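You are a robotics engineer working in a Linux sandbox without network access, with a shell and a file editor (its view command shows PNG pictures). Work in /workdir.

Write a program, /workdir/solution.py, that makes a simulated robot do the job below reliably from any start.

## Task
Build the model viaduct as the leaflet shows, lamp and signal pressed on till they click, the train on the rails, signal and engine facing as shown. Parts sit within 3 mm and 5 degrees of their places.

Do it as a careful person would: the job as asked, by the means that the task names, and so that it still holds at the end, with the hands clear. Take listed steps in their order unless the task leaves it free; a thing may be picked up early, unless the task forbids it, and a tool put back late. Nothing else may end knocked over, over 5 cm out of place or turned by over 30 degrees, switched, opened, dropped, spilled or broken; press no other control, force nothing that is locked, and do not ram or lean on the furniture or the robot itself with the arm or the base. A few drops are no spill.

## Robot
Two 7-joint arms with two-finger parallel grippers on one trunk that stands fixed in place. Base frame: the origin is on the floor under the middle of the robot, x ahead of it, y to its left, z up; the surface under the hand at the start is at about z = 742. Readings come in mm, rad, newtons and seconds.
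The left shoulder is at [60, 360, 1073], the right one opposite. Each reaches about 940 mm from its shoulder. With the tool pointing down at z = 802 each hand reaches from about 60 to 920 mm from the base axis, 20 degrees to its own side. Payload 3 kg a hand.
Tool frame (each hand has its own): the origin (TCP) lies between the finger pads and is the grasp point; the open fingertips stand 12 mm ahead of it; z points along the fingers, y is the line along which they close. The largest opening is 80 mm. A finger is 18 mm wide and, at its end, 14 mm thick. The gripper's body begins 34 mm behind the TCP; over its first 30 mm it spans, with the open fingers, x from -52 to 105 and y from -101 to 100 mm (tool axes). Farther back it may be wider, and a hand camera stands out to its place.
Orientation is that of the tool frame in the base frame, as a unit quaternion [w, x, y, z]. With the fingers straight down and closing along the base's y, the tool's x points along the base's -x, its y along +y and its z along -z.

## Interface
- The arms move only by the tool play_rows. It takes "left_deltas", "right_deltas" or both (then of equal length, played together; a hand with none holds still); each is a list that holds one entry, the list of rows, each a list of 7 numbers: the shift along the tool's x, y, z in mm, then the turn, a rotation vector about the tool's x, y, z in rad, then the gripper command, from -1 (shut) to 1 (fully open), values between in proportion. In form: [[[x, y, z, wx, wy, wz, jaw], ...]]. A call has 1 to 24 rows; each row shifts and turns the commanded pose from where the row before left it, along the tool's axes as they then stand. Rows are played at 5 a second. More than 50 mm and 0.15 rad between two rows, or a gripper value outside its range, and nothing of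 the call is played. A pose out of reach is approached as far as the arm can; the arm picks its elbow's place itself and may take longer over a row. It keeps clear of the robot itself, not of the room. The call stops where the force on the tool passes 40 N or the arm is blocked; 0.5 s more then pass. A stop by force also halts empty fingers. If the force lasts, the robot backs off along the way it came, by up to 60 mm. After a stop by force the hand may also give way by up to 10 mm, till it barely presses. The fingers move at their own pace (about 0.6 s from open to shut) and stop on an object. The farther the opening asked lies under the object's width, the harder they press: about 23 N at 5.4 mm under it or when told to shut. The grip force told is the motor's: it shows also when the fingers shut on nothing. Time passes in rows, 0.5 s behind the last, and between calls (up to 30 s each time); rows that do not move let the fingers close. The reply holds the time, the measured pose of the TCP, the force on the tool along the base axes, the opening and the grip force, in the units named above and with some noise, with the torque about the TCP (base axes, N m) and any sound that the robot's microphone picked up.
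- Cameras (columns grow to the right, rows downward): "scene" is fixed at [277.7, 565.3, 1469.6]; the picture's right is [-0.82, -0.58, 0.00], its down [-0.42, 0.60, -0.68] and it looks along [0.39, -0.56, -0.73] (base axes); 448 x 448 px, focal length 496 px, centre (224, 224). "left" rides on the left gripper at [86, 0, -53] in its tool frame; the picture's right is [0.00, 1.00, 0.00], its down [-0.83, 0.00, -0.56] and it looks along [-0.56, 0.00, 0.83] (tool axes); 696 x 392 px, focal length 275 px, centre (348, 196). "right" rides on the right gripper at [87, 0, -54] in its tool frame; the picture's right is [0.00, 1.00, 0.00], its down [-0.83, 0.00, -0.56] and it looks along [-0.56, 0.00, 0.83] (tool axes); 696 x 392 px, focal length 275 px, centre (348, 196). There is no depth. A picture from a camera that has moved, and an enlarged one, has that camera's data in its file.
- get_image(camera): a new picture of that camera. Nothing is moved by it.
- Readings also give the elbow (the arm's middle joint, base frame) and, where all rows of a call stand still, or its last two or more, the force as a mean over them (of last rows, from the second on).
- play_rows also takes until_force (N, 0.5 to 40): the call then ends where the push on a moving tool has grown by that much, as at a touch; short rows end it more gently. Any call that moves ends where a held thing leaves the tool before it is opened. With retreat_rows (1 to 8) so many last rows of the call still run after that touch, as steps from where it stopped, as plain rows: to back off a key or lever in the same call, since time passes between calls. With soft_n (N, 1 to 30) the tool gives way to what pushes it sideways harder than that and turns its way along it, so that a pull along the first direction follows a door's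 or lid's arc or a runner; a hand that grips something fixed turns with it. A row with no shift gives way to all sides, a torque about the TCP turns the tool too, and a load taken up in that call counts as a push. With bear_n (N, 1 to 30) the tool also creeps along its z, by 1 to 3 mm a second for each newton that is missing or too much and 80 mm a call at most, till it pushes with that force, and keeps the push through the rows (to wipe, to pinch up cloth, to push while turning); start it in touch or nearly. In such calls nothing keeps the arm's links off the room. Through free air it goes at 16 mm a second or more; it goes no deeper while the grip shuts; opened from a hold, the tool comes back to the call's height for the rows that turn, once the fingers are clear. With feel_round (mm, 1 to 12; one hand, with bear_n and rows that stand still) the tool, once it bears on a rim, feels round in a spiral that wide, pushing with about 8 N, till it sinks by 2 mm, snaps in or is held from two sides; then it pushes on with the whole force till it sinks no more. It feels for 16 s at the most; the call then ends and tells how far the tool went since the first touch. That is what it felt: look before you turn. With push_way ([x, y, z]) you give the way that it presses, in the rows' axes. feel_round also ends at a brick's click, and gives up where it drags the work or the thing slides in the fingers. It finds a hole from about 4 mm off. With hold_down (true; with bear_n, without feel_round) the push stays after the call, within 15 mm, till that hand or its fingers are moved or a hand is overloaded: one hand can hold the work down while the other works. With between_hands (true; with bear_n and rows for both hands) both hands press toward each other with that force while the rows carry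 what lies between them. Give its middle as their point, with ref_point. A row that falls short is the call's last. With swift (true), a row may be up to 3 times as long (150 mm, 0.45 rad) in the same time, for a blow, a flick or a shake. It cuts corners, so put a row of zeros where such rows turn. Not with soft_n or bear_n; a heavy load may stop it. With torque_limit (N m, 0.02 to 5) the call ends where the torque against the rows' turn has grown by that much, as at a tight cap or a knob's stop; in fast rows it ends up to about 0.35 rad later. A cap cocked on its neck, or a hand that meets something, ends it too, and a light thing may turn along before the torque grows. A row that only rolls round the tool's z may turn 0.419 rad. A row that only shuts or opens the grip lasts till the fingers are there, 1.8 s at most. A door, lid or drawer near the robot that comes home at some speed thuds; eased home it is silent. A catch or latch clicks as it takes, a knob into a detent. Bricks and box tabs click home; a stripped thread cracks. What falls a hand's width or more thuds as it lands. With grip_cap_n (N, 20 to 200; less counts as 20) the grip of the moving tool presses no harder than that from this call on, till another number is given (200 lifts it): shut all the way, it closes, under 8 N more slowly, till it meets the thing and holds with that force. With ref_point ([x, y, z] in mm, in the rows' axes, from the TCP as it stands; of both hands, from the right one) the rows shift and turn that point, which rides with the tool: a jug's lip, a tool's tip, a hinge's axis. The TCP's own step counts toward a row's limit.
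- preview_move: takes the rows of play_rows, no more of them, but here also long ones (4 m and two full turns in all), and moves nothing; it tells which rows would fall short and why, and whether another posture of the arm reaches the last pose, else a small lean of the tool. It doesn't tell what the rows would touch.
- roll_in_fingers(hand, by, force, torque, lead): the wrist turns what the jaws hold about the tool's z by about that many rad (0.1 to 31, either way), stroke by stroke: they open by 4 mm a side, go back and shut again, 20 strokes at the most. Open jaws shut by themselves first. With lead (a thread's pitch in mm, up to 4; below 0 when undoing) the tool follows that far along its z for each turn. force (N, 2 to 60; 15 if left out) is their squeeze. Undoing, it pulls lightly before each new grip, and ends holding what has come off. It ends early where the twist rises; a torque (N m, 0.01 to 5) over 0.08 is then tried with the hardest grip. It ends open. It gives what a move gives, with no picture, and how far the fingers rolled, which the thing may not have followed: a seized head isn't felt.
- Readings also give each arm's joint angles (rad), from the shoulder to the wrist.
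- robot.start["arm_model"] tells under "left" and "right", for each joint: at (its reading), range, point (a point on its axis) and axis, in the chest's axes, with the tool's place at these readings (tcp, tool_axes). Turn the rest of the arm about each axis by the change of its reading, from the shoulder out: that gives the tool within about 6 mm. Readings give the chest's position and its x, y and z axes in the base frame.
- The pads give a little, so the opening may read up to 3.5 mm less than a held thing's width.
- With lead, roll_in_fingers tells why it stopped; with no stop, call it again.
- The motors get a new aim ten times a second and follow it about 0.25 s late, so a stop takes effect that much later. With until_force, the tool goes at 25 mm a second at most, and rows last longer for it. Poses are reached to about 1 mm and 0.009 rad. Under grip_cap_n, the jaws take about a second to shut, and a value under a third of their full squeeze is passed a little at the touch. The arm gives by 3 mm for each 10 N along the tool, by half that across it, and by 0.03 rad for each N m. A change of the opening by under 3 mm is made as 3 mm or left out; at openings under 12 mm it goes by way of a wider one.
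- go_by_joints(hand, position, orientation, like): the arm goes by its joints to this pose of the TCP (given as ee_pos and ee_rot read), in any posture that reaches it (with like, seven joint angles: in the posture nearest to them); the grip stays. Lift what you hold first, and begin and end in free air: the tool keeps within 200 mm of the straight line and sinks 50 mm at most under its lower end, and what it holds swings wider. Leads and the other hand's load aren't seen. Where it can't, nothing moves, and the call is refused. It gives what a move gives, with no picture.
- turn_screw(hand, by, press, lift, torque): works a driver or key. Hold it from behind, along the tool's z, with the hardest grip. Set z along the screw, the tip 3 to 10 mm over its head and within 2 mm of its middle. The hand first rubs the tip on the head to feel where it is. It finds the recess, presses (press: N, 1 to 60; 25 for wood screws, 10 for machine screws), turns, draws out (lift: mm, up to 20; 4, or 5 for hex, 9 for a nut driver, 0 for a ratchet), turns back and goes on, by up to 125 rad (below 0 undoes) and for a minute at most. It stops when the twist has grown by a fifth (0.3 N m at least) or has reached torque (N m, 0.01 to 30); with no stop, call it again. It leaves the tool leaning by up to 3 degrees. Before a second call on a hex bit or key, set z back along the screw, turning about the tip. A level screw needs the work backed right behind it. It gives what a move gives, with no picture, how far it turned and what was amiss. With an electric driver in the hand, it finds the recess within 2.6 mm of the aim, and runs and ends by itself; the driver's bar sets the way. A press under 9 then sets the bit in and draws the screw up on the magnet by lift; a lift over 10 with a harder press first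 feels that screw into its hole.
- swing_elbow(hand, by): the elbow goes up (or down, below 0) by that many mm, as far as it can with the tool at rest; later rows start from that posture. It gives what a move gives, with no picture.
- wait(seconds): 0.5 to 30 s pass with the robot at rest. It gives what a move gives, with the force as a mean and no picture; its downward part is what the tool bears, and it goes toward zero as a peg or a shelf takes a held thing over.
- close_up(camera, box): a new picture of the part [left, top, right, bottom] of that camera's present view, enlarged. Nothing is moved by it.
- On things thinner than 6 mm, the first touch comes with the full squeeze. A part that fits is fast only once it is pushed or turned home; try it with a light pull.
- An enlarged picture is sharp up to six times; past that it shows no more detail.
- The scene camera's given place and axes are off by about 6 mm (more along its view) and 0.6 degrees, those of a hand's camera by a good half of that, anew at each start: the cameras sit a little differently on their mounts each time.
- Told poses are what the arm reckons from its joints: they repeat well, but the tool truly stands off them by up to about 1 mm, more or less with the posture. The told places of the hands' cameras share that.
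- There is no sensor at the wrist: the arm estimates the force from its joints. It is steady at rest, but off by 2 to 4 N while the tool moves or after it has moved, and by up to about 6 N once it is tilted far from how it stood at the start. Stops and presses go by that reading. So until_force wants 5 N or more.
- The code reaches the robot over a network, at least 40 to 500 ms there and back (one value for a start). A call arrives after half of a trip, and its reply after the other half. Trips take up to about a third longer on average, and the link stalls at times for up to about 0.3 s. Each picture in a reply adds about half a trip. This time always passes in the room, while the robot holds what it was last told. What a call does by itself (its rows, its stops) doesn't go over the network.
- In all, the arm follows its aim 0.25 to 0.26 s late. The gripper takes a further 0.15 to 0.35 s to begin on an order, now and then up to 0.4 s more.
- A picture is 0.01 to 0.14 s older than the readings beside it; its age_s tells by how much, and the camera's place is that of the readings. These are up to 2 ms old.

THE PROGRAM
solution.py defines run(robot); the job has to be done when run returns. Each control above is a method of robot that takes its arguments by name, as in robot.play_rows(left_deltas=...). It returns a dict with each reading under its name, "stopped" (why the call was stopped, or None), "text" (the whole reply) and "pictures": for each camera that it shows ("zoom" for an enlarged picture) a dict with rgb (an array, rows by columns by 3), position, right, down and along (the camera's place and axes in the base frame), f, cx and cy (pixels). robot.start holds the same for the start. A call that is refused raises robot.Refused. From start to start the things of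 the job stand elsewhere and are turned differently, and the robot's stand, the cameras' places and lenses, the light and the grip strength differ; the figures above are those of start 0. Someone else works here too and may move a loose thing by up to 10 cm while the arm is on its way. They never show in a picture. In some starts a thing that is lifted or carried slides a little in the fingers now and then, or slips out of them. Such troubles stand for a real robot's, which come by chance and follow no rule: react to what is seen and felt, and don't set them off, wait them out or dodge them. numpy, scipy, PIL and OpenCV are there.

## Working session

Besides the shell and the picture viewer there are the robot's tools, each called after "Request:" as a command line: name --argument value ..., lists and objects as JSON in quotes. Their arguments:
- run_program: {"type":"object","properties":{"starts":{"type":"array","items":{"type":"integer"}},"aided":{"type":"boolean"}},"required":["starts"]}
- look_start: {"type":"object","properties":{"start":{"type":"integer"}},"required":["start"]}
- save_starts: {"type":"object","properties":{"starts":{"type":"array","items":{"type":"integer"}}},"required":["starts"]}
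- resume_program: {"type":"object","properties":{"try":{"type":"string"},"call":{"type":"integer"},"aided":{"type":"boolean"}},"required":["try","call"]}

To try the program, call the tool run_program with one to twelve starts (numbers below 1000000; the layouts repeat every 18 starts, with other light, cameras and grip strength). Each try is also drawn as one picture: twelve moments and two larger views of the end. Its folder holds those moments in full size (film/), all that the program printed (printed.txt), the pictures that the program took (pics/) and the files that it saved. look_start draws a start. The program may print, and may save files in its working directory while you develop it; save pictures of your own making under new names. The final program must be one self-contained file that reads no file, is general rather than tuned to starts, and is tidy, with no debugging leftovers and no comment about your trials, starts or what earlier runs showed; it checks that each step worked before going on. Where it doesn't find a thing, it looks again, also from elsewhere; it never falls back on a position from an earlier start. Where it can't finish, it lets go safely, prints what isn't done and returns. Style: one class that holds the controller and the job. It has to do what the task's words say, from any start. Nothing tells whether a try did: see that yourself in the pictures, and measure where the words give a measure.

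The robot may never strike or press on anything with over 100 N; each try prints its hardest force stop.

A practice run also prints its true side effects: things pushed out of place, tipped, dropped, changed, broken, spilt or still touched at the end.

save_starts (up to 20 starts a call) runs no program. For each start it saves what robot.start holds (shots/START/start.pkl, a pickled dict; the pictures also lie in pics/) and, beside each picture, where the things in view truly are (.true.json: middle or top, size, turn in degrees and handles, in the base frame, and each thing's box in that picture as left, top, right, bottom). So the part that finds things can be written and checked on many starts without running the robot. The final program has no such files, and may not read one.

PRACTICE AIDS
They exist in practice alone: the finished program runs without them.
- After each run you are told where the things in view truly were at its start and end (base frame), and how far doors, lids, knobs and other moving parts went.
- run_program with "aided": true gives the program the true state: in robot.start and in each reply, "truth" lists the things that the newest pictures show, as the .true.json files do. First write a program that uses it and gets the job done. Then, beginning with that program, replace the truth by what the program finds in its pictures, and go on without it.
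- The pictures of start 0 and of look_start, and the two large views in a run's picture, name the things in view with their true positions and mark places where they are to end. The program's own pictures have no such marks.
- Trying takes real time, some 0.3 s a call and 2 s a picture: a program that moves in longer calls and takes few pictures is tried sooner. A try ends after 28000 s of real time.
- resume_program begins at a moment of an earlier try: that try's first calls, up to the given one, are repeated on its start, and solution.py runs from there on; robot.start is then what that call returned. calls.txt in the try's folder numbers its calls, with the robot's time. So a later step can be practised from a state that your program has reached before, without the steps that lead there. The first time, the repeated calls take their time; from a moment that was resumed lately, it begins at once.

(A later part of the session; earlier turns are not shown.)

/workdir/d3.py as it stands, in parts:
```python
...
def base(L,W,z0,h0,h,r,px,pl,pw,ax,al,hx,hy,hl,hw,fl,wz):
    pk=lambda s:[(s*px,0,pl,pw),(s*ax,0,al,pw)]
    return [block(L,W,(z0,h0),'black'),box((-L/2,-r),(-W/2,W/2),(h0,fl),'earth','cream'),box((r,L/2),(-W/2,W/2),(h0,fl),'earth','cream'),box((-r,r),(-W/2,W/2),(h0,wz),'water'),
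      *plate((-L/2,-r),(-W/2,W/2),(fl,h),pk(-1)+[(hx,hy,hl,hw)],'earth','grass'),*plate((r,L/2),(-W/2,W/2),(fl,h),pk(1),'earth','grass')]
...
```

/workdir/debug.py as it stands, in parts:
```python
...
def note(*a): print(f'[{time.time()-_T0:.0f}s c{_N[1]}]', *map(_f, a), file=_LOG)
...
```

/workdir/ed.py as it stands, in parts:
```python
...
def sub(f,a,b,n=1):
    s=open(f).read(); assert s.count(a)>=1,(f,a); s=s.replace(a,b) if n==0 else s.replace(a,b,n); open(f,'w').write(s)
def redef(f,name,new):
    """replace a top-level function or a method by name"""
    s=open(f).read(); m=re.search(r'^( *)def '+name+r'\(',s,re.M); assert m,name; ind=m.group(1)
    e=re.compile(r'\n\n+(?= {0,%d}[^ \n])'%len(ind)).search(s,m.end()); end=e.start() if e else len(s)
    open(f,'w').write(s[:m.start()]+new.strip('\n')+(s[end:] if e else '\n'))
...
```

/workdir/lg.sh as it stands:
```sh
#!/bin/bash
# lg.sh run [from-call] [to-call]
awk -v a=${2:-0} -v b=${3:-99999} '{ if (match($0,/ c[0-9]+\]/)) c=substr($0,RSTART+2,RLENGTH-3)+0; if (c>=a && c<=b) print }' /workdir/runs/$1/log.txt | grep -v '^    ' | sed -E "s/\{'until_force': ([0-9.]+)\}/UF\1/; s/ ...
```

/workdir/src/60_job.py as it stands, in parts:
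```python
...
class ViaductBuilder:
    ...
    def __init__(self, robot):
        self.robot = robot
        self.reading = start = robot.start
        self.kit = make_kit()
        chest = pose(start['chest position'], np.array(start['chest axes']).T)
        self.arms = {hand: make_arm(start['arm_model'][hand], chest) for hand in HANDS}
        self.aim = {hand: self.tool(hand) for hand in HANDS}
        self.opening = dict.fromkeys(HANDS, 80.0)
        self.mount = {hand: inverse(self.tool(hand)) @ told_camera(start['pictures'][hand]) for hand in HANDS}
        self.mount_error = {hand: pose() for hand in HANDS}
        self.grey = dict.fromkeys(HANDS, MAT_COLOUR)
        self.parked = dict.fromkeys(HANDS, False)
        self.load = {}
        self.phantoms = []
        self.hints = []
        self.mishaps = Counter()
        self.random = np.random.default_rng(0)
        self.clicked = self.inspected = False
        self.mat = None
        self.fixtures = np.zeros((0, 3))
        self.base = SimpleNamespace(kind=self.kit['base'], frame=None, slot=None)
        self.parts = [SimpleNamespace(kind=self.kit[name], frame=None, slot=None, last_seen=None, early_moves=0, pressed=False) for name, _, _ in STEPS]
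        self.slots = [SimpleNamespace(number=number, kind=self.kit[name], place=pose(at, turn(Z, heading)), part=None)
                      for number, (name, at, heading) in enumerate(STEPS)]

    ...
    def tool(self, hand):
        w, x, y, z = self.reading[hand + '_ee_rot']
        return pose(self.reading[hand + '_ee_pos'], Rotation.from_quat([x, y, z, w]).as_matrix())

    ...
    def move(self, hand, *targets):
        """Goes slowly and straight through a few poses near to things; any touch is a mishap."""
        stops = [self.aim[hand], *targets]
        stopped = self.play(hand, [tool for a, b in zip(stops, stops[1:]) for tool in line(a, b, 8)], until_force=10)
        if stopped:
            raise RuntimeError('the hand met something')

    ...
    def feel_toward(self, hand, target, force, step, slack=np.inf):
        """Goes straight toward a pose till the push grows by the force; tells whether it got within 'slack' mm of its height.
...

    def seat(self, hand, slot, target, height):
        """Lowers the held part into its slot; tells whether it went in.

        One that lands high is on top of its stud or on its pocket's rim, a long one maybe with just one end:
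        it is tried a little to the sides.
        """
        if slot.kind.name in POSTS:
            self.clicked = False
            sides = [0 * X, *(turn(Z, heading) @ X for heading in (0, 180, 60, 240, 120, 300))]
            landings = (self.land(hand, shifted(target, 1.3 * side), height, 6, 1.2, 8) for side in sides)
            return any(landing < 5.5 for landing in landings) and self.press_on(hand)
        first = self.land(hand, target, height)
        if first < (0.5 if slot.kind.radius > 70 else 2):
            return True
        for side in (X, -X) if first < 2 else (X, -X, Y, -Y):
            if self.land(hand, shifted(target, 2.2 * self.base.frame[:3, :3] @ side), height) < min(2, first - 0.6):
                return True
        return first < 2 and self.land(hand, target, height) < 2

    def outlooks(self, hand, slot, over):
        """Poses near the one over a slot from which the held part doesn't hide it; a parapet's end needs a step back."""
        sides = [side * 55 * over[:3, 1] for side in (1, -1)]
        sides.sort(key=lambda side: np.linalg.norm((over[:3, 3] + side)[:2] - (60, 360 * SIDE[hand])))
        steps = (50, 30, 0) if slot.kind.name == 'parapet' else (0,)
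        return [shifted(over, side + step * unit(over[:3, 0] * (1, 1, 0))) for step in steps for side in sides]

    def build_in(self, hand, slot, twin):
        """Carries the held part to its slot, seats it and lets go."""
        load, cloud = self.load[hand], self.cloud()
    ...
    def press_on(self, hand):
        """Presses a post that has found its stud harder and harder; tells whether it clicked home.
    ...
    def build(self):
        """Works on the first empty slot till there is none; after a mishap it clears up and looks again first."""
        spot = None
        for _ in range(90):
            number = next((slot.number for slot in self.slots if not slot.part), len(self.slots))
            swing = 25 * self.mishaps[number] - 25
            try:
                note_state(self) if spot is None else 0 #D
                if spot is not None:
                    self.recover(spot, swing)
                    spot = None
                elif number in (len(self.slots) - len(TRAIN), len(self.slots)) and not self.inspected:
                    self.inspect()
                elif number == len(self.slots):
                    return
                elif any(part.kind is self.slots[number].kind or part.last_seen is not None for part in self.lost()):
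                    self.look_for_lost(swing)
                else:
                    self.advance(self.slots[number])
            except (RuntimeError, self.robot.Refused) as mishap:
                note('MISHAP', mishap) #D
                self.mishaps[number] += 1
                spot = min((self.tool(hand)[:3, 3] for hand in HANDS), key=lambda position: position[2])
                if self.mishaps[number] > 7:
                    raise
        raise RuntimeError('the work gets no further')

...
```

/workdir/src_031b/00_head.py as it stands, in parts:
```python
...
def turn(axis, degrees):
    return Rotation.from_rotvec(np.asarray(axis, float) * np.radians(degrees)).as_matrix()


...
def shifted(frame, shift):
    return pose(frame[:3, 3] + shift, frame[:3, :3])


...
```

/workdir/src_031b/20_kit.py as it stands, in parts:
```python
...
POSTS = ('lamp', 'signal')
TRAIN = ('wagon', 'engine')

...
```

```bash
cd /workdir && cp -r src src_033 && cat > e77.py <<'EOF'
from ed import *
sub(K,"TRAIN = ('wagon', 'engine')","INLAYS = ('track', 'parapet')\nTRAIN = ('wagon', 'engine')")
redef(J,'land','''
    def land(self, hand, target, height, force=7, step=1.5, usual=0.5):
        """Lowers the held part from a height at which it is clear of the model; gives how high it comes to rest."""
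        if self.aim[hand][2, 3] < target[2, 3] + height - 3:
            self.rise(hand, target[2, 3] + height - self.aim[hand][2, 3])
        self.move(hand, shifted(target, (height - 1.5) * Z))
        depth = 5.5 if self.load[hand].part.kind.name in INLAYS else 2.5
        self.feel_toward(hand, shifted(target, -depth * Z), force, step, depth + usual)
        note('landed', self.tool(hand)[2, 3] - target[2, 3]) #D
        return self.tool(hand)[2, 3] - target[2, 3]
''')
redef(J,'seat','''
    def seat(self, hand, slot, target, height):
        """Lowers the held part into its slot; tells whether it went in.

        One that lands high is on top of its stud or on its pocket's rim: it is tried a little to the sides.
        """
        if slot.kind.name in POSTS:
            self.clicked = False
            sides = [0 * X, *(turn(Z, heading) @ X for heading in (0, 180, 60, 240, 120, 300))]
            landings = (self.land(hand, shifted(target, 1.3 * side), height, 6, 1.2, 5.5) for side in sides)
            return any(landing < 5.5 for landing in landings) and self.press_on(hand)
        low = 2
        for side in (0 * X, X, -X, Y, -Y):
            aim = shifted(target, 2.2 * self.base.frame[:3, :3] @ side)
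            landing = self.land(hand, aim, height)
            if landing < low:
                return slot.kind.name not in INLAYS or self.get_both_ends_in(hand, aim, height, landing)
            low = min(low, landing - 0.6)
        return False

    def get_both_ends_in(self, hand, aim, height, landing):
        """A long part lands just a little higher with one end on the rim, so landings along its pocket are compared."""
        for shift in (2.5, -2.5, 5, -5):
            rise = self.land(hand, shifted(aim, shift * self.base.frame[:3, 0]), height) - landing
            if abs(rise) > 0.9:
                return rise < 0 or self.land(hand, aim, height) < landing + 0.9
        return False
''')
sub(J,"        self.reading = start = robot.start\n","        self.setbacks = (RuntimeError, ValueError, IndexError, robot.Refused)\n        self.reading = start = robot.start\n")
sub(J,"except (RuntimeError, self.robot.Refused) as mishap:","except self.setbacks as mishap:",0)
EOF
python e77.py && grep -n "setbacks" src/60_job.py && grep -n "MISHAP" debug.py; cat debug.py | head -60; cat build.py
```

```text
20:        self.setbacks = (RuntimeError, ValueError, IndexError, robot.Refused)
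969:            except self.setbacks as mishap:
981:        except self.setbacks as mishap:
987:            except self.setbacks as mishap:
# ---- dev only
import pickle, time, traceback, resource
_SELF = [None]
_LOG = open('log.txt', 'w', buffering=1); _REC = []; _T0 = time.time(); _N = [0, 0]
np.set_printoptions(legacy='1.25', suppress=True, precision=1, linewidth=200)
def _f(x):
    if isinstance(x, np.ndarray) and x.shape == (4, 4):
        return f'<{x[0,3]:.1f},{x[1,3]:.1f},{x[2,3]:.1f} yaw{np.degrees(np.arctan2(x[1,0],x[0,0])):.1f} tilt{np.degrees(np.arccos(np.clip(x[2,2],-1,1))):.1f}>'
    if isinstance(x, (float, np.floating)): return f'{x:.2f}'
    return str(x)
def note(*a): print(f'[{time.time()-_T0:.0f}s c{_N[1]}]', *map(_f, a), file=_LOG)
def note_play(self, hand, rows, options):
    r = self.reading; t = self.tool(hand); extra = [l for l in r['text'].split('\n') if l.strip() and 'joints allow' not in l and not l.startswith(('left_', 'right_', 'time', 'chest', 'truth')) and 'stops so far' not in l]
    note(' play', hand[0], len(rows), options or '', f"t={r['time']:.0f}", t[:3, 3], 'err', t[:3, 3] - self.aim[hand][:3, 3], angle_between(t, self.aim[hand]), 'F', r[hand + '_force'], 'gap', self.gap(hand), 'el', int(r[hand + '_elbow'][2]), (r['stopped'] or '')[:70], ' | '.join(l for l in extra if l not in (r['stopped'] or ''))[:300])
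def note_view(self, hand, view, picture, gap):
    view.number = _N[0]; _N[0] += 1; _SELF[0] = self
    _REC.append(dict(what='view', n=view.number, call=_N[1], hand=hand, jpg=cv2.imencode('.png', picture['rgb'])[1], f=view.f, cx=picture['cx'], cy=picture['cy'], camera=view.camera, raw=np.allclose(self.mount_error[hand], np.eye(4)), tool=view.tool, gap=gap, truth=_TRUTH[0]))
def note_fit(what, view, form, frame, sure, prior):
    name = getattr(form, 'name', 'asm'); d = apply(frame, form.centre) - apply(prior, form.centre)
    note(what, f'v{view.number}', name, float(sure), frame, 'd', d, np.degrees(rotation_between(prior, frame)))
    _REC.append(dict(what=what, n=view.number, name=name, members=[(m.name, p) for m, p in form.members], frame=frame, prior=prior, sure=sure, blockers=[(b.name, p) for b, p in view.blockers[1:]]))
def note_world(self):
    note('world', self.mat, [p.kind.name for p in self.parts if p.frame is None])
    _REC.append(dict(what='world', mat=self.mat, fixtures=self.fixtures, base=self.base.frame, parts=[(p.kind.name, p.frame) for p in self.parts]))
def note_plan(p):
    t = p.part.frame @ p.grasp.frame; e = p.end @ p.grasp.frame
    lean = lambda t: round(float(np.degrees(np.arccos(np.clip(-t[2, 2], -1, 1)))))
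    note('PLAN', p.part.kind.name, p.hand, 'cost', p.cost, 'w', p.grasp.width, 'lean', lean(t), lean(e), 'from', p.part.frame, 'to', 'slot' if p.twin is not None else p.end)
def note_state(self):
    start = {k: v for k, v in self.robot.start.items() if k not in ('pictures', 'truth')}
    start['pictures'] = {c: {**p, 'rgb': p['rgb'].shape} for c, p in self.robot.start['pictures'].items()}
    st = {k: getattr(self, k) for k in ('aim', 'opening', 'grey', 'mount', 'mount_error', 'parked', 'mat', 'fixtures')}
    st.update(start=start, base=self.base.frame, parts=[(p.frame, p.slot and p.slot.number, p.last_seen, p.early_moves, p.pressed) for p in self.parts], reading={k: v for k, v in self.reading.items() if k not in ('pictures', 'truth')})
    _REC.append(dict(what='state', call=_N[1], blob=pickle.dumps(st))); note('state', resource.getrusage(resource.RUSAGE_SELF).ru_maxrss // 1024)
def _restore(robot):
    import base64, zlib
    st = pickle.loads(zlib.decompress(base64.b64decode(_STATE[1]))); _N[1] = _STATE[0]
    robot.start = st.pop('start')
    for p in robot.start['pictures'].values(): p['rgb'] = np.zeros(p['rgb'], np.uint8)
    self = ViaductBuilder(robot); self.base.frame = st.pop('base')
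    for p, (frame, slot, seen, early, *more) in zip(self.parts, st.pop('parts')):
        p.frame, p.last_seen, p.early_moves = frame, seen, early; p.pressed = bool(more and more[0])
        if slot is not None: p.slot = self.slots[slot]; p.slot.part = p
    vars(self).update(st); self.survey = lambda: None
    self.run()
_STATE = None
_TRUTH = [None]
class _Robot:
    def __init__(s, r): s._r = r; s.start = r.start; s.Refused = r.Refused
    def __getattr__(s, name):
        def call(**k):
            _N[1] += 1; out = getattr(s._r, name)(**k); _TRUTH[0] = out.get('truth'); return out
        return call
_run = run
def run(robot):
    try: (_restore if _STATE else _run)(_Robot(robot))
    except Exception:
        note(traceback.format_exc()); print('CRASH', traceback.format_exc()[-300:])
    finally:
        for r in _REC:
import glob,sys,re
parts=[open(f).read().rstrip('\n') for f in sorted(glob.glob('/workdir/src/*.py'))]
s='\n\n\n'.join(parts)+'\n'
if 'final' in sys.argv: s=''.join(l for l in s.splitlines(True) if not l.rstrip().endswith('#D'))
else: s+='\n\n'+open('/workdir/debug.py').read()
if 'resume' in sys.argv:
    import pickle,zlib,base64
    R=pickle.load(open(glob.glob(f'/workdir/runs/{sys.argv[2]}/rec.pkl')[0],'rb')); r=[r for r in R if r['what']=='state' and r['call']<=int(sys.argv[3])][-1]
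    s=s.replace('_STATE = None',f"_STATE = ({r['call']}, {base64.b64encode(zlib.compress(r['blob']))!r})"); print('resume at call',r['call'])
if 'survey' in sys.argv: s+='\nViaductBuilder.build = lambda self: note_state(self)\n'
if 'inject' in sys.argv: s+='''
_seat = ViaductBuilder.seat
def _off(self, hand, slot, target, height):
    o = {2: (0, 2.4), 4: (2.2, 0), 6: (-2.3, 0), 8: (2.6, 0), 9: (2.3, 0), 10: (-2.3, 0), 11: (0, -2.2), 14: (0, 2)}.get(slot.number, (0, 0))
    note('INJECT', slot.kind.name, o)
    return _seat(self, hand, slot, shifted(target, self.base.frame[:3, :2] @ o), height)
ViaductBuilder.seat = _off
'''
compile(s,'solution.py','exec'); open('/workdir/solution.py','w').write(s); print(len(s.splitlines()),'lines')
```

```bash
cd /workdir && sed -i 's/o = {2: (0, 2.4).*get(slot.number, (0, 0))/o = {9: (2.3, 0), 10: (-3.8, 0), 11: (2.3, 0)}.get(slot.number, (0, 0))/' build.py && grep -n "o = {" build.py && python build.py inject
```

```text
14:    o = {9: (2.3, 0), 10: (-3.8, 0), 11: (2.3, 0)}.get(slot.number, (0, 0))
2529 lines
```

Request:
run_program --starts '[54,61,62]'

```text
start 54: the program ran to its end; ended at 1199 s after 561 calls; force stops 0; side effects: none; picture: runs/034_start54/film.png
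truly, at the start (base frame, mm): scenic river base middle [643.0, -15.0, 750.0], turned -90.0 degrees; tall brick abutment middle [797.0, 299.0, 789.0], turned 100.0 degrees; brick pier middle [609.0, 278.0, 771.0], turned -57.0 degrees; long brick parapet middle [586.0, -254.0, 751.0], turned -73.0 degrees; tall brick abutment middle [744.0, 169.0, 789.0], turned 107.0 degrees; brick pier middle [754.0, 53.0, 771.0], turned -85.0 degrees; long brick parapet middle [750.0, -282.0, 751.0], turned -3.0 degrees; brick arch middle [463.0, 289.0, 762.0], turned 89.0 degrees; brick arch middle [462.0, 199.0, 761.0], turned 165.0 degrees; brick arch middle [663.0, 199.0, 762.0], turned 60.0 degrees; viaduct deck middle [528.0, -16.0, 753.0], turned -95.0 degrees; railway track middle [486.0, -277.0, 748.0], turned -108.0 degrees; model steam engine middle [751.0, -131.0, 762.0], turned -152.0 degrees; model coal wagon middle [741.0, -65.0, 756.0], turned -110.0 degrees; model lineside hut middle [585.0, 182.0, 757.0], turned 4.0 degrees; model lamp post middle [708.0, -238.0, 748.0], turned 172.0 degrees
truly, at the end (base frame, mm): scenic river base middle [643.0, -15.0, 750.0], turned -90.0 degrees; tall brick abutment middle [644.0, 91.0, 799.0], turned 90.0 degrees; brick pier middle [644.0, 20.0, 781.0], turned -90.0 degrees; long brick parapet middle [623.0, -14.0, 860.0], turned -90.0 degrees; tall brick abutment middle [644.0, -121.0, 799.0], turned -90.0 degrees; brick pier middle [644.0, -50.0, 781.0], turned -90.0 degrees; long brick parapet middle [666.0, -14.0, 860.0], turned -90.0 degrees; brick arch middle [644.0, -15.0, 826.0], turned 90.0 degrees; brick arch middle [644.0, 56.0, 826.0], turned -90.0 degrees; brick arch middle [644.0, -84.0, 826.0],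 turned 90.0 degrees; viaduct deck middle [644.0, -14.0, 852.0], turned -90.0 degrees; railway track middle [644.0, -14.0, 858.0], turned -90.0 degrees; model steam engine middle [644.0, -51.0, 881.0], turned -90.0 degrees; model coal wagon middle [644.0, 22.0, 875.0], turned -90.0 degrees; model lineside hut middle [599.0, 55.0, 767.0], turned 90.0 degrees; model lamp post middle [666.0, 89.0, 881.0], turned 89.0 degrees

start 61: the program ran to its end; ended at 1343 s after 604 calls; force stops 0; side effects: none; picture: runs/034_start61/film.png
truly, at the start (base frame, mm): scenic river base middle [735.0, 39.0, 750.0], turned -94.0 degrees; tall brick abutment middle [719.0, 403.0, 789.0], turned 2.0 degrees; brick pier middle [843.0, 328.0, 771.0], turned -101.0 degrees; long brick parapet middle [641.0, -234.0, 751.0], turned 89.0 degrees; tall brick abutment middle [834.0, 251.0, 789.0], turned -141.0 degrees; brick pier middle [756.0, 288.0, 771.0], turned -160.0 degrees; long brick parapet middle [676.0, -221.0, 751.0], turned -91.0 degrees; brick arch middle [579.0, 305.0, 762.0], turned 47.0 degrees; brick arch middle [577.0, 223.0, 761.0], turned 16.0 degrees; brick arch middle [680.0, 284.0, 762.0], turned -53.0 degrees; viaduct deck middle [613.0, 35.0, 753.0], turned -90.0 degrees; railway track middle [603.0, -225.0, 748.0], turned -91.0 degrees; model steam engine middle [754.0, -231.0, 762.0], turned 127.0 degrees; model coal wagon middle [740.0, -145.0, 756.0], turned -178.0 degrees; model lineside hut middle [839.0, -90.0, 757.0], turned -64.0 degrees; model lamp post middle [838.0, -328.0, 748.0], turned 146.0 degrees
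truly, at the end (base frame, mm): scenic river base middle [736.0, 39.0, 750.0], turned -94.0 degrees; tall brick abutment middle [744.0, 145.0, 799.0], turned 86.0 degrees; brick pier middle [733.0, 4.0, 781.0], turned 85.0 degrees; long brick parapet middle [758.0, 36.0, 860.0], turned 86.0 degrees; tall brick abutment middle [728.0, -67.0, 799.0], turned -94.0 degrees; brick pier middle [739.0, 74.0, 781.0], turned 86.0 degrees; long brick parapet middle [715.0, 39.0, 860.0], turned -94.0 degrees; brick arch middle [742.0, 108.0, 826.0], turned -94.0 degrees; brick arch middle [736.0, 39.0, 826.0], turned -94.0 degrees; brick arch middle [731.0, -31.0, 826.0], turned -95.0 degrees; viaduct deck middle [737.0, 38.0, 852.0], turned -94.0 degrees; railway track middle [737.0, 38.0, 858.0], turned -94.0 degrees; model steam engine middle [734.0, 3.0, 881.0], turned -94.0 degrees; model coal wagon middle [740.0, 75.0, 875.0], turned 86.0 degrees; model lineside hut middle [697.0, 112.0, 767.0], turned -95.0 degrees; model lamp post middle [766.0, 139.0, 881.0], turned 85.0 degrees

start 62: the program ran to its end; ended at 1977 s after 836 calls; force stops 0; side effects: none; picture: runs/034_start62/film.png
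truly, at the start (base frame, mm): scenic river base middle [687.0, -72.0, 750.0], turned -88.0 degrees; tall brick abutment middle [826.0, 270.0, 789.0], turned -125.0 degrees; brick pier middle [784.0, 175.0, 771.0], turned -43.0 degrees; long brick parapet middle [692.0, -307.0, 751.0], turned -112.0 degrees; tall brick abutment middle [697.0, 125.0, 789.0], turned 70.0 degrees; brick pier middle [746.0, 247.0, 771.0], turned 59.0 degrees; long brick parapet middle [853.0, -358.0, 751.0], turned -178.0 degrees; brick arch middle [574.0, 259.0, 762.0], turned -84.0 degrees; brick arch middle [516.0, 165.0, 761.0], turned 147.0 degrees; brick arch middle [655.0, 220.0, 762.0], turned -44.0 degrees; viaduct deck middle [572.0, -105.0, 753.0], turned 88.0 degrees; railway track middle [525.0, -355.0, 748.0], turned -113.0 degrees; model steam engine middle [802.0, -70.0, 762.0], turned 8.0 degrees; model coal wagon middle [770.0, -273.0, 756.0], turned 35.0 degrees; model lineside hut middle [635.0, 124.0, 757.0], turned 29.0 degrees; model lamp post middle [777.0, -406.0, 748.0], turned -75.0 degrees
truly, at the end (base frame, mm): scenic river base middle [687.0, -72.0, 750.0], turned -88.0 degrees; tall brick abutment middle [684.0, 35.0, 799.0], turned 92.0 degrees; brick pier middle [688.0, -106.0, 781.0], turned -88.0 degrees; long brick parapet middle [709.0, -71.0, 860.0], turned 92.0 degrees; tall brick abutment middle [690.0, -177.0, 799.0], turned -88.0 degrees; brick pier middle [686.0, -36.0, 781.0], turned -88.0 degrees; long brick parapet middle [594.0, -40.0, 746.0], turned 106.0 degrees; brick arch middle [685.0, -2.0, 826.0], turned -88.0 degrees; brick arch middle [687.0, -71.0, 826.0], turned 92.0 degrees; brick arch middle [689.0, -142.0, 826.0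], turned -88.0 degrees; viaduct deck middle [687.0, -72.0, 852.0], turned -88.0 degrees; railway track middle [686.0, -71.0, 858.0], turned -88.0 degrees; model steam engine middle [802.0, -70.0, 762.0], turned 8.0 degrees; model coal wagon middle [770.0, -273.0, 756.0], turned 35.0 degrees; model lineside hut middle [640.0, -3.0, 767.0], turned 92.0 degrees; model lamp post middle [777.0, -406.0, 748.0], turned -75.0 degrees
Gave up: the fingers met something on their way to the parapet. Not built in: parapet, lamp, signal, wagon, engine.
```

```bash
cd /workdir && for r in runs/034_*; do b=$(basename $r); echo -n "$b: "; W=200 ./lg.sh $b | awk '/PLAN/{k=$3} /landed/{printf "%s:%s ", substr(k,1,3), $3}'; echo; W=150 ./lg.sh $b | grep -E 'MISHAP|leant|Error|passed|closely'; done; W=170 ./lg.sh 034_start62 | grep -v ' play ' | sed -n '/INJECT parapet/,$p' | head -120
```

```text
034_start54: abu:0.99 abu:-0.06 pie:0.16 pie:-0.00 hut:0.72 arc:0.22 arc:0.45 arc:-0.14 dec:3.44 dec:3.22 dec:5.45 dec:5.24 dec:0.23 tra:0.52 tra:0.53 tra:-1.08 par:2.39 par:2.08 par:2.70 par:2.51 par:4.76 par:2.10 par:1.59 par:2.01 par:2.42 par:4.37 par:2.09 par:0.49 par:1.48 par:-0.61 par:-0.33 par:2.45 par:-0.33 lam:0.61 sig:0.72 wag:0.66 eng:0.25 
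[c559] closely wagon [644.8 22.7 876.1] 4 [0.0, 0.49, 0.38] <645.1,21.6,862.4 yaw-90.1 tilt0.6>
034_start61: abu:0.08 abu:6.59 abu:0.49 pie:0.72 pie:0.43 hut:-0.04 arc:1.06 arc:-0.11 arc:-0.16 dec:1.24 tra:2.55 tra:2.34 tra:-0.15 tra:2.44 tra:-0.55 par:1.98 par:1.18 par:1.98 par:-0.72 par:3.15 par:3.45 par:0.64 par:3.25 par:0.54 lam:0.06 sig:0.43 wag:-0.03 eng:0.42 
[c88] MISHAP the abutment slipped out of the fingers
[c106] closely abutment [807.7 212.7 757.9] 4 [0.0, 0.35] <845.6,240.5,756.9 yaw75.8 tilt88.4>
[c127] MISHAP the abutment is not where it was
[c144] closely abutment [807.4 212.9 757.1] 4 [0.0, 0.36] <845.8,240.9,757.5 yaw51.7 tilt89.0>
[c164] MISHAP the fingers missed the abutment
034_start62: abu:0.27 abu:-0.11 pie:0.14 pie:0.00 hut:2.17 hut:7.77 hut:1.77 hut:8.07 hut:2.17 hut:1.18 arc:0.09 arc:-0.26 arc:1.50 dec:-0.63 tra:3.19 tra:3.19 tra:1.50 tra:3.29 tra:1.50 par:2.26 par:1.75 par:2.57 par:4.66 par:4.67 par:2.71 par:1.90 par:1.90 par:2.61 par:2.69 par:2.51 par:3.02 par:2.91 par:2.93 par:5.32 par:5.42 par:2.72 par:2.73 par:2.71 par:3.51 par:5.13 par:3.55 par:3.26 par:3.13 par:3.25 par:5.64 par:3.12 par:3.14 par:3.11 par:2.83 par:3.11 par:2.56 par:0.56 par:0.65 par:4.96 par:4.76 par:2.85 par:2.64 par:2.85 par:5.14 par:5.26 par:3.14 par:3.05 par:3.03 par:2.94 par:5.64 par:1.41 par:0.40 
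[c56] MISHAP the deck slipped out of the fingers
[c222] MISHAP the arch slipped out of the fingers
[c241] closely arch [534.8 81. 760.8] 4 [0.0, 0.68] <529.8,100.4,760.5 yaw-164.8 tilt89.8>
[c446] MISHAP the parapet does not go in
[c534] MISHAP the parapet does not go in
[c627] MISHAP the parapet does not go in
[c650] MISHAP the parapet slipped out of the fingers
[c663] closely parapet [647.5 -22.6 887.5] 4 [0.0, 0.87] <585.4,-43.2,745.3 yaw106.1 tilt81.8>
[c712] MISHAP there is no way to take the parapet to its place
[c729] MISHAP the fingers met something on their way to the parapet
[c746] MISHAP the fingers met something on their way to the parapet
[c763] MISHAP the fingers met something on their way to the parapet
[c780] MISHAP the fingers met something on their way to the parapet
[c799] MISHAP the fingers met something on their way to the parapet
[c816] MISHAP the fingers met something on their way to the parapet
[c833] MISHAP the fingers met something on their way to the parapet
[c378] INJECT parapet (-3.8, 0)
[c381] landed 2.26
[c385] landed 1.75
[c389] landed 2.57
[c393] landed 4.66
[c397] landed 4.67
[c400] load v83 parapet 0.82 <707.3,-70.2,862.3 yaw91.7 tilt0.4> d [-0.1 0. -0. ] [ 0.5 0.1 -0.1]
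[c400] site v83 asm 0.91 <686.7,-71.3,741.7 yaw-88.0 tilt0.0> d [-0.1 0.1 0. ] [0.1 0.1 0. ]
[c400] miss [1.6 0.4 0.9]
[c400] INJECT parapet (-3.8, 0)
[c403] landed 2.71
[c407] landed 1.90
[c411] landed 1.90
[c415] landed 2.61
[c419] landed 2.69
[c423] landed 2.51
[c426] load v84 parapet 0.85 <707.8,-70.7,862.5 yaw91.9 tilt1.4> d [0.1 0.1 0.5] [1.7 0.1 0.1]
[c426] site v84 asm 0.91 <687.3,-71.9,741.7 yaw-88.2 tilt0.4> d [ 0.1 -0.1 0. ] [-0. -0.2 -0. ]
[c426] miss [0.6 0.6 3.2]
[c426] INJECT parapet (-3.8, 0)
[c429] landed 3.02
[c433] landed 2.91
[c437] landed 2.93
[c441] landed 5.32
[c445] landed 5.42
[c446] MISHAP the parapet does not go in
[c452] state 275
[c458] site v85 asm 0.93 <686.4,-72.5,741.9 yaw-88.2 tilt0.3> d [-0. 0. 0.] [ 0.1 -0.1 0. ]
[c458] review parapet 0.87 <692.0,-307.3,742.0 yaw67.8 tilt0.8>
[c458] review lamp 0.77 <770.5,-383.2,750.0 yaw104.6 tilt94.3>
[c458] review wagon 0.67 <770.3,-273.2,742.7 yaw34.8 tilt0.4>
[c458] found parapet 0.94 <502.4,-330.0,741.9 yaw30.0 tilt1.2>
[c458] state 275
[c458] PLAN parapet right cost 6.24 w 8.20 lean 14 15 from <502.4,-330.0,741.9 yaw30.0 tilt1.2> to slot
[c460] loose v88 parapet 0.88 <502.9,-329.9,741.4 yaw30.1 tilt1.4> d [ 0.5 0.1 -0.5] [ 0.1 -0.2 0.1]
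[c467] load v89 parapet 0.92 <650.4,-25.0,879.8 yaw-88.0 tilt0.8> d [-1. -0.1 -0. ] [-0.3 -0. 0.3]
[c467] site v89 asm 0.92 <686.9,-72.6,742.7 yaw-88.1 tilt0.4> d [ 0.1 -0.1 0.1] [ 0. -0.1 0. ]
[c470] load v90 parapet 0.99 <707.7,-73.7,863.8 yaw-88.5 tilt0.8> d [-0.1 -0.1 0.2] [-0.1 -0. -0.2]
[c470] site v90 asm 0.92 <687.8,-72.8,742.7 yaw-88.2 tilt0.9> d [ 0.5 -0.1 0.1] [-0.1 -0.7 -0. ]
[c470] miss [0.5 1.2 1.1]
[c470] INJECT parapet (-3.8, 0)
[c473] landed 2.72
[c477] landed 2.73
[c481] landed 2.71
[c485] landed 3.51
[c489] landed 5.13
[c492] load v91 parapet 0.94 <708.2,-73.5,862.7 yaw-88.3 tilt1.5> d [ 0.1 -0.2 -0. ] [ 1. 0. -0.]
[c492] site v91 asm 0.83 <686.3,-72.8,741.2 yaw-88.1 tilt0.6> d [-0.1 -0.2 0.2] [-0.1 0.3 0. ]
[c492] miss [1.1 1.3 3.3]
[c492] INJECT parapet (-3.8, 0)
[c495] landed 3.55
[c499] landed 3.26
[c503] landed 3.13
[c507] landed 3.25
[c511] landed 5.64
[c514] load v92 parapet 0.89 <708.6,-73.2,860.9 yaw-88.3 tilt0.5> d [0. 0.2 0.1] [ 0.3 -0.1 0.1]
[c514] site v92 asm 0.84 <686.2,-72.8,741.3 yaw-88.1 tilt0.5> d [-0.1 -0.2 0.2] [-0.1 0.2 -0. ]
[c514] miss [0.5 0.8 0.5]
[c514] INJECT parapet (-3.8, 0)
[c517] landed 3.12
[c521] landed 3.14
[c525] landed 3.11
[c529] landed 2.83
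[c533] landed 3.11
[c534] MISHAP the parapet does not go in
[c540] state 275
[c546] site v94 asm 0.92 <686.3,-71.6,741.7 yaw-88.0 tilt0.1> d [-0.1 0.1 0.1] [-0.2 -0.1 -0.1]
[c546] built v94 hut 0.77 <639.9,-3.0,752.2 yaw-86.4 tilt1.7> d [-0.1 -0.2 0.4] [ 1.3 -1. 1.5]
[c546] review parapet 0.81 <691.9,-306.6,741.9 yaw67.5 tilt1.0>
[c546] review signal 0.72 <454.0,11.4,748.6 yaw130.9 tilt95.8>
[c546] found parapet 0.76 <429.3,-149.1,740.6 yaw-0.0 tilt0.7>
[c546] state 275
[c546] PLAN parapet right cost 6.39 w 8.20 lean 15 15 from <691.9,-306.6,741.9 yaw67.5 tilt1.0> to slot
[c549] loose v96 parapet 1.01 <693.0,-305.1,741.6 yaw67.9 tilt0.9> d [ 1. 1.5 -0.2] [ 0.2 -0.1 0.5]
[c556] load v97 parapet 0.77 <654.2,-123.3,879.7 yaw92.5 tilt0.7> d [ 0.8 -0.5 0. ] [0.7 0.2 0.2]
[c556] site v97 asm 0.90 <686.3,-71.9,741.8 yaw-88.0 tilt0.1> d [-0.2 -0.2 0.2] [-0. 0.1 0. ]
[c559] load v98 parapet 0.75 <707.0,-71.1,862.1 yaw92.1 tilt0.1> d [-0.1 -0.1 0.1] [-0.1 0.2 0. ]
[c559] site v98 asm 0.91 <685.9,-72.0,741.9 yaw-88.1 tilt0.2> d [-0.3 -0.1 -0. ] [-0. 0.4 0. ]
[c559] miss [1.1 0.1 0.5]
[c559] INJECT parapet (-3.8, 0)
[c562] landed 2.56
[c566] landed 0.56
[c570] landed 0.65
[c574] landed 4.96
[c578] landed 4.76
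[c581] load v99 parapet 0.79 <707.6,-71.0,860.0 yaw92.0 tilt2.2> d [ 0.2 -0.1 -2. ] [2.1 0.1 0. ]
[c581] site v99 asm 0.89 <686.0,-72.4,741.8 yaw-88.2 tilt0.3> d [-0.3 -0.3 -0. ] [-0.1 0.4 -0.1]
[c581] miss [0.7 0.6 5.4]
[c583] load v100 parapet 0.85 <707.2,-71.5,862.2 yaw91.8 tilt0.5> d [ 0.2 -0. 0.1] [-0. -0.2 -0.2]
[c583] site v100 asm 0.92 <685.8,-72.6,742.1 yaw-88.2 tilt0.4> d [-0.4 -0.3 -0. ] [-0.1 0.5 -0.1]
[c583] miss [0.6 0.1 0.5]
[c583] INJECT parapet (-3.8, 0)
[c586] landed 2.85
[c590] landed 2.64
[c594] landed 2.85
[c598] landed 5.14
[c602] landed 5.26
[c605] load v101 parapet 0.88 <706.9,-71.9,862.6 yaw91.9 tilt0.8> d [-0.2 0. 0.3] [ 0.5 -0.1 0. ]
[c605] site v101 asm 0.75 <686.3,-70.4,740.9 yaw-87.8 tilt0.5> d [-0.2 0.1 0. ] [0.2 0.3 0.1]
[c605] miss [2.3 1.7 2. ]
[c607] load v102 parapet 0.79 <707.1,-71.2,860.5 yaw92.4 tilt0.3> d [-0. 0. 0.] [ 0. -0.1 0. ]
[c607] site v102 asm 0.77 <686.5,-70.6,741.2 yaw-87.8 tilt0.3> d [-0.1 0.2 -0. ] [0.2 0.1 0.1]
[c607] miss [1.5 0.8 0.6]
[c607] INJECT parapet (-3.8, 0)
[c610] landed 3.14
[c614] landed 3.05
[c618] landed 3.03
[c622] landed 2.94
[c626] landed 5.64
[c627] MISHAP the parapet does not go in
[c633] state 275
[c642] site v103 asm 0.86 <685.9,-71.7,742.6 yaw-88.1 tilt0.5> d [ 0. -0. -0.] [0. 0.1 0. ]
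[c642] built v103 hut 0.68 <639.7,-2.6,753.6 yaw-87.9 tilt1.0> d [-0.4 0.5 0.5] [ 0.6 -1.1 0.2]
[c642] review signal 0.72 <454.3,11.7,748.9 yaw131.1 tilt95.7>
[c642] found parapet 0.90 <504.0,148.8,742.6 yaw30.0 tilt1.0>
[c642] state 275
[c642] PLAN parapet left cost 6.41 w 8.20 lean 15 15 from <429.3,-149.1,740.6 yaw-0.0 tilt0.7> to slot
[c645] loose v106 parapet 0.80 <429.3,-148.3,739.6 yaw-0.2 tilt0.9> d [-0.1 0.8 -1. ] [ 0.1 -0.6 -0.2]
[c650] MISHAP the parapet slipped out of the fingers
[c652] state 275
```

View /workdir/runs/034_start62/film.png

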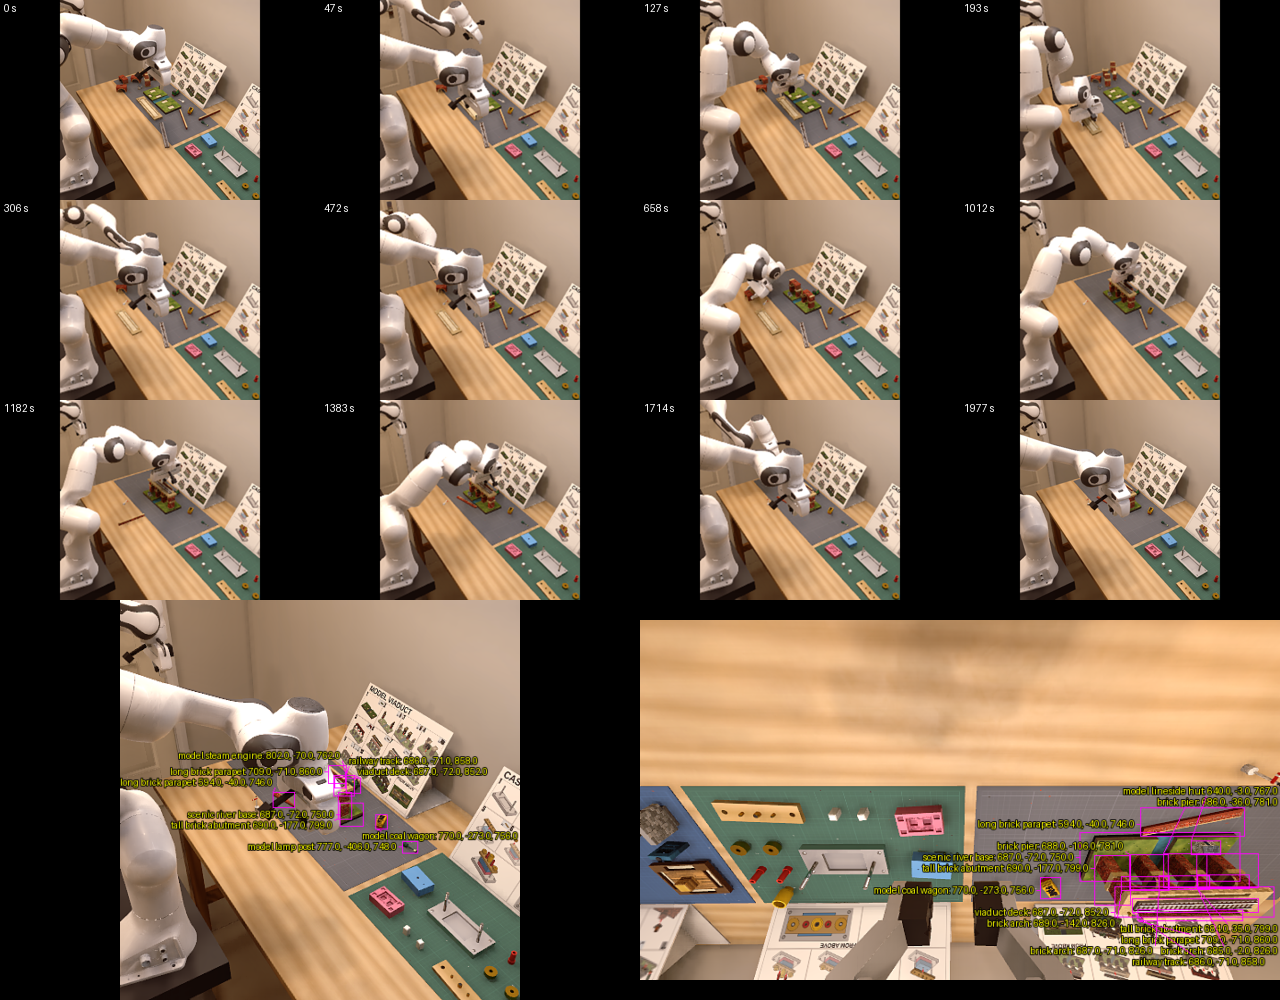

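```bash
cd /workdir && W=130 ./lg.sh 034_start54 | sed -n '/INJECT track/,/PLAN lamp/p' | grep -E 'UF7|INJECT|landed|miss|built|load' | cut -c1-125 | head -90
```

```text
[c259] INJECT track (2.3, 0)
[c261] play l 13 UF7 t=547 [644.8 13.8 870.7] err [ 0.3 -0.2 0. ] 0.49 F [-0.5, 0.1, -2.8] gap 22.80 el 1277 STOP11
[c262] play l 7 UF7 t=549 [644.9 13.9 870.7] err [ 0.4 -0.1 0. ] 0.33 F [1.4, 0.1, -2.7] gap 22.80 el 1277 STOP6
[c262] landed 0.52
[c265] play l 13 UF7 t=554 [645.1 11.5 870.7] err [0.6 0. 0. ] 0.33 F [1.0, 0.7, -0.6] gap 22.80 el 1276 STOP12
[c266] play l 7 UF7 t=556 [645. 11.4 870.7] err [ 0.5 -0.1 0. ] 0.33 F [1.2, 0.3, -0.5] gap 22.80 el 1276 STOP6
[c266] landed 0.53
[c269] play l 13 UF7 t=562 [644.7 16. 869.1] err [ 0.2 -0.5 0. ] 0.11 F [0.6, 0.6, -2.4] gap 22.80 el 1277 STOP13
[c269] landed -1.08
[c272] built v62 track 0.85 <645.3,-14.7,851.9 yaw90.1 tilt0.4> d [ 0.5 0.4 -1.1] [0.2 0.1 0.2]
[c279] play r 10 UF7 t=584 [ 746.5 -281.2 768.6] err [-0.5 0.3 0. ] 0.59 F [0.1, -1.0, 0.7] gap 16.80 el 1229 
[c284] load v64 parapet 0.72 <611.7,-64.7,881.4 yaw89.9 tilt0.6> d [-0.2 0.7 -0.2] [-0.2 0.1 -0.2]
[c287] load v65 parapet 0.88 <667.6,-14.0,863.8 yaw90.1 tilt1.4> d [0.3 0.8 0.4] [-0.4 0.2 -0.2]
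[c287] miss [1.2 0.2 1.8]
[c287] INJECT parapet (-3.8, 0)
[c289] play r 13 UF7 t=603 [666.1 -7.6 880. ] err [0.3 0.3 0. ] 0.32 F [0.8, 0.6, 0.8] gap 7.00 el 1244 STOP11
[c290] play r 8 UF7 t=605 [666. -8. 880.] err [ 0.2 -0.1 0. ] 0.32 F [1.6, 1.0, 1.3] gap 7.00 el 1245 STOP6
[c290] landed 2.39
[c293] play r 13 UF7 t=610 [666.1 -10.4 879.9] err [ 0.3 -0.3 0. ] 0.27 F [-1.2, 0.3, 1.9] gap 7.00 el 1245 STOP10
[c294] play r 8 UF7 t=611 [666.2 -10.7 879.7] err [ 0.4 -0.6 0. ] 0.20 F [-2.3, 0.8, 2.3] gap 7.00 el 1245 STOP6
[c294] landed 2.08
[c297] play r 13 UF7 t=616 [666.4 -5.5 880.3] err [0.6 0.2 0. ] 0.32 F [-0.5, 1.6, 2.0] gap 7.00 el 1243 STOP11
[c298] play r 8 UF7 t=618 [665.9 -5.3 880.3] err [0.1 0.4 0. ] 0.32 F [-1.2, 1.6, 1.7] gap 7.00 el 1243 STOP5
[c298] landed 2.70
[c301] play r 13 UF7 t=622 [668.4 -7.4 882.5] err [0.4 0.5 0. ] 0.14 F [-3.0, 2.7, 2.5] gap 7.00 el 1243 STOP9
[c302] play r 9 UF7 t=624 [667.9 -7.4 880.1] err [-0.1 0.5 0. ] 0.57 F [-2.8, 0.0, 2.6] gap 7.00 el 1241 STOP5
[c302] landed 2.51
[c305] play r 13 UF7 t=628 [664.1 -7.7 882.6] err [0.5 0.2 0. ] 0.54 F [-1.6, 2.2, 1.7] gap 7.00 el 1246 STOP9
[c306] play r 9 UF7 t=630 [663.9 -7.7 882.4] err [0.3 0.2 0. ] 0.49 F [-0.4, 1.3, -0.2] gap 7.00 el 1246 STOP6
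[c306] landed 4.76
[c309] load v66 parapet 0.86 <666.9,-14.8,862.1 yaw90.4 tilt1.3> d [-0.2 -0.2 -0.3] [0.5 0.1 0.2]
[c309] miss [0.7 0.9 1.2]
[c309] INJECT parapet (-3.8, 0)
[c311] play r 13 UF7 t=637 [666.7 -7.8 880.3] err [ 0.2 -0.3 0. ] 0.43 F [0.8, 1.3, -0.2] gap 7.00 el 1243 STOP10
[c312] play r 8 UF7 t=638 [666.8 -7.7 880.2] err [ 0.3 -0.2 0. ] 0.43 F [0.7, 0.8, 2.0] gap 7.00 el 1243 STOP4
[c312] landed 2.10
[c315] play r 13 UF7 t=643 [666.8 -10.1 879.7] err [ 0.3 -0.4 0. ] 0.47 F [-0.3, 1.0, 2.1] gap 7.00 el 1243 STOP12
[c316] play r 7 UF7 t=645 [666.9 -10.1 879.7] err [ 0.4 -0.4 0. ] 0.37 F [-0.6, 0.1, 2.7] gap 7.00 el 1244 STOP5
[c316] landed 1.59
[c319] play r 13 UF7 t=650 [666.8 -4.9 880.1] err [0.3 0.4 0. ] 0.54 F [-0.7, 1.7, 2.6] gap 7.00 el 1241 STOP12
[c320] play r 8 UF7 t=651 [666.8 -4.7 880.1] err [0.3 0.6 0. ] 0.47 F [-0.5, 1.6, 2.1] gap 7.00 el 1241 STOP6
[c320] landed 2.01
[c323] play r 13 UF7 t=656 [669.8 -6.9 882.4] err [1.1 0.6 0. ] 0.21 F [-0.1, 1.9, 3.3] gap 7.00 el 1240 STOP10
[c324] play r 9 UF7 t=658 [669.7 -7.2 880.5] err [1. 0.3 0. ] 0.20 F [0.8, 1.3, 4.2] gap 7.00 el 1241 STOP8
[c324] landed 2.42
[c327] play r 13 UF7 t=662 [664.9 -8. 882.5] err [ 0.6 -0.5 0. ] 0.33 F [-1.3, 0.9, 0.6] gap 7.00 el 1245 STOP9
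[c328] play r 9 UF7 t=664 [664.5 -7.8 882.5] err [ 0.2 -0.3 0. ] 0.33 F [-1.5, 0.9, -0.5] gap 7.00 el 1245 STOP6
[c328] landed 4.37
[c331] load v67 parapet 0.95 <667.2,-14.2,862.0 yaw90.2 tilt1.3> d [ 0.1 -0. 0.1] [ 1. 0. -0.1]
[c331] miss [0.6 0.5 1.9]
[c331] INJECT parapet (-3.8, 0)
[c333] play r 13 UF7 t=671 [667. -7.3 880.3] err [0.3 0.3 0. ] 0.75 F [-1.0, 2.2, 1.7] gap 7.00 el 1238 STOP10
[c334] play r 8 UF7 t=673 [666.9 -7.8 880.3] err [ 0.2 -0.2 0. ] 0.28 F [-0.7, 2.6, 3.1] gap 7.00 el 1240 STOP5
[c334] landed 2.09
[c337] play r 13 UF7 t=678 [666.8 -10.1 878.7] err [ 0.1 -0.3 0. ] 0.38 F [0.6, 1.8, -1.1] gap 7.00 el 1239 STOP12
[c337] landed 0.49
[c340] play r 13 UF7 t=683 [666.4 -12.4 879.8] err [-0.3 -0.1 0. ] 0.26 F [1.5, 2.0, 1.4] gap 7.00 el 1242 STOP11
[c341] play r 7 UF7 t=685 [666.2 -12.4 879.7] err [-0.5 -0.1 0. ] 0.16 F [-0.2, 2.3, 2.2] gap 7.00 el 1243 STOP6
[c341] landed 1.48
[c344] play r 13 UF7 t=690 [667. -10.3 877.6] err [ 0.3 -0.5 0. ] 0.36 F [-0.6, 2.8, 1.2] gap 7.00 el 1240 STOP13
[c344] landed -0.61
[c347] built v68 parapet 0.98 <666.9,-12.8,851.0 yaw90.1 tilt1.0> d [ 0.1 1.1 -0.3] [ 0.7 -0.1 -0. ]
[c351] play r 9 UF7 t=702 [ 587.7 -258.6 770.6] err [-0.3 -1.1 0.7] 0.43 F [-1.0, 1.0, -1.4] gap 17.20 el 1301 
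[c355] load v70 parapet 0.54 <569.6,-66.3,881.3 yaw90.2 tilt1.5> d [ 0.1 -1.7 -0.7] [ 1.1 0. -0.1]
[c358] load v71 parapet 0.65 <624.1,-15.2,863.2 yaw89.9 tilt1.2> d [-0. -0.1 0.1] [-0.2 0.2 0.1]
[c358] miss [0.7 1.1 0.8]
[c358] INJECT parapet (2.3, 0)
[c360] play r 13 UF7 t=719 [623.1 -17.9 879.3] err [-0.2 -0.6 0. ] 0.59 F [-0.3, 2.8, 1.6] gap 7.00 el 1302 STOP10
[c360] landed -0.33
[c363] play r 13 UF7 t=724 [623.6 -20.1 882.1] err [ 0.3 -0.3 0. ] 0.62 F [-0.5, 2.9, -0.4] gap 7.00 el 1305 STOP9
[c364] play r 8 UF7 t=726 [623.6 -20.2 882.1] err [ 0.3 -0.4 0. ] 0.59 F [-0.1, 2.4, -0.4] gap 7.00 el 1305 STOP6
[c364] landed 2.45
[c367] play r 13 UF7 t=730 [623.2 -17.9 879.3] err [-0.1 -0.6 0. ] 0.59 F [2.0, 0.4, -1.1] gap 7.00 el 1303 STOP13
[c367] landed -0.33
[c370] built v72 parapet 0.81 <623.2,-11.7,851.1 yaw89.9 tilt0.3> d [-0.7 2.4 -0.6] [ 0.5 -0.1 0.2]
```

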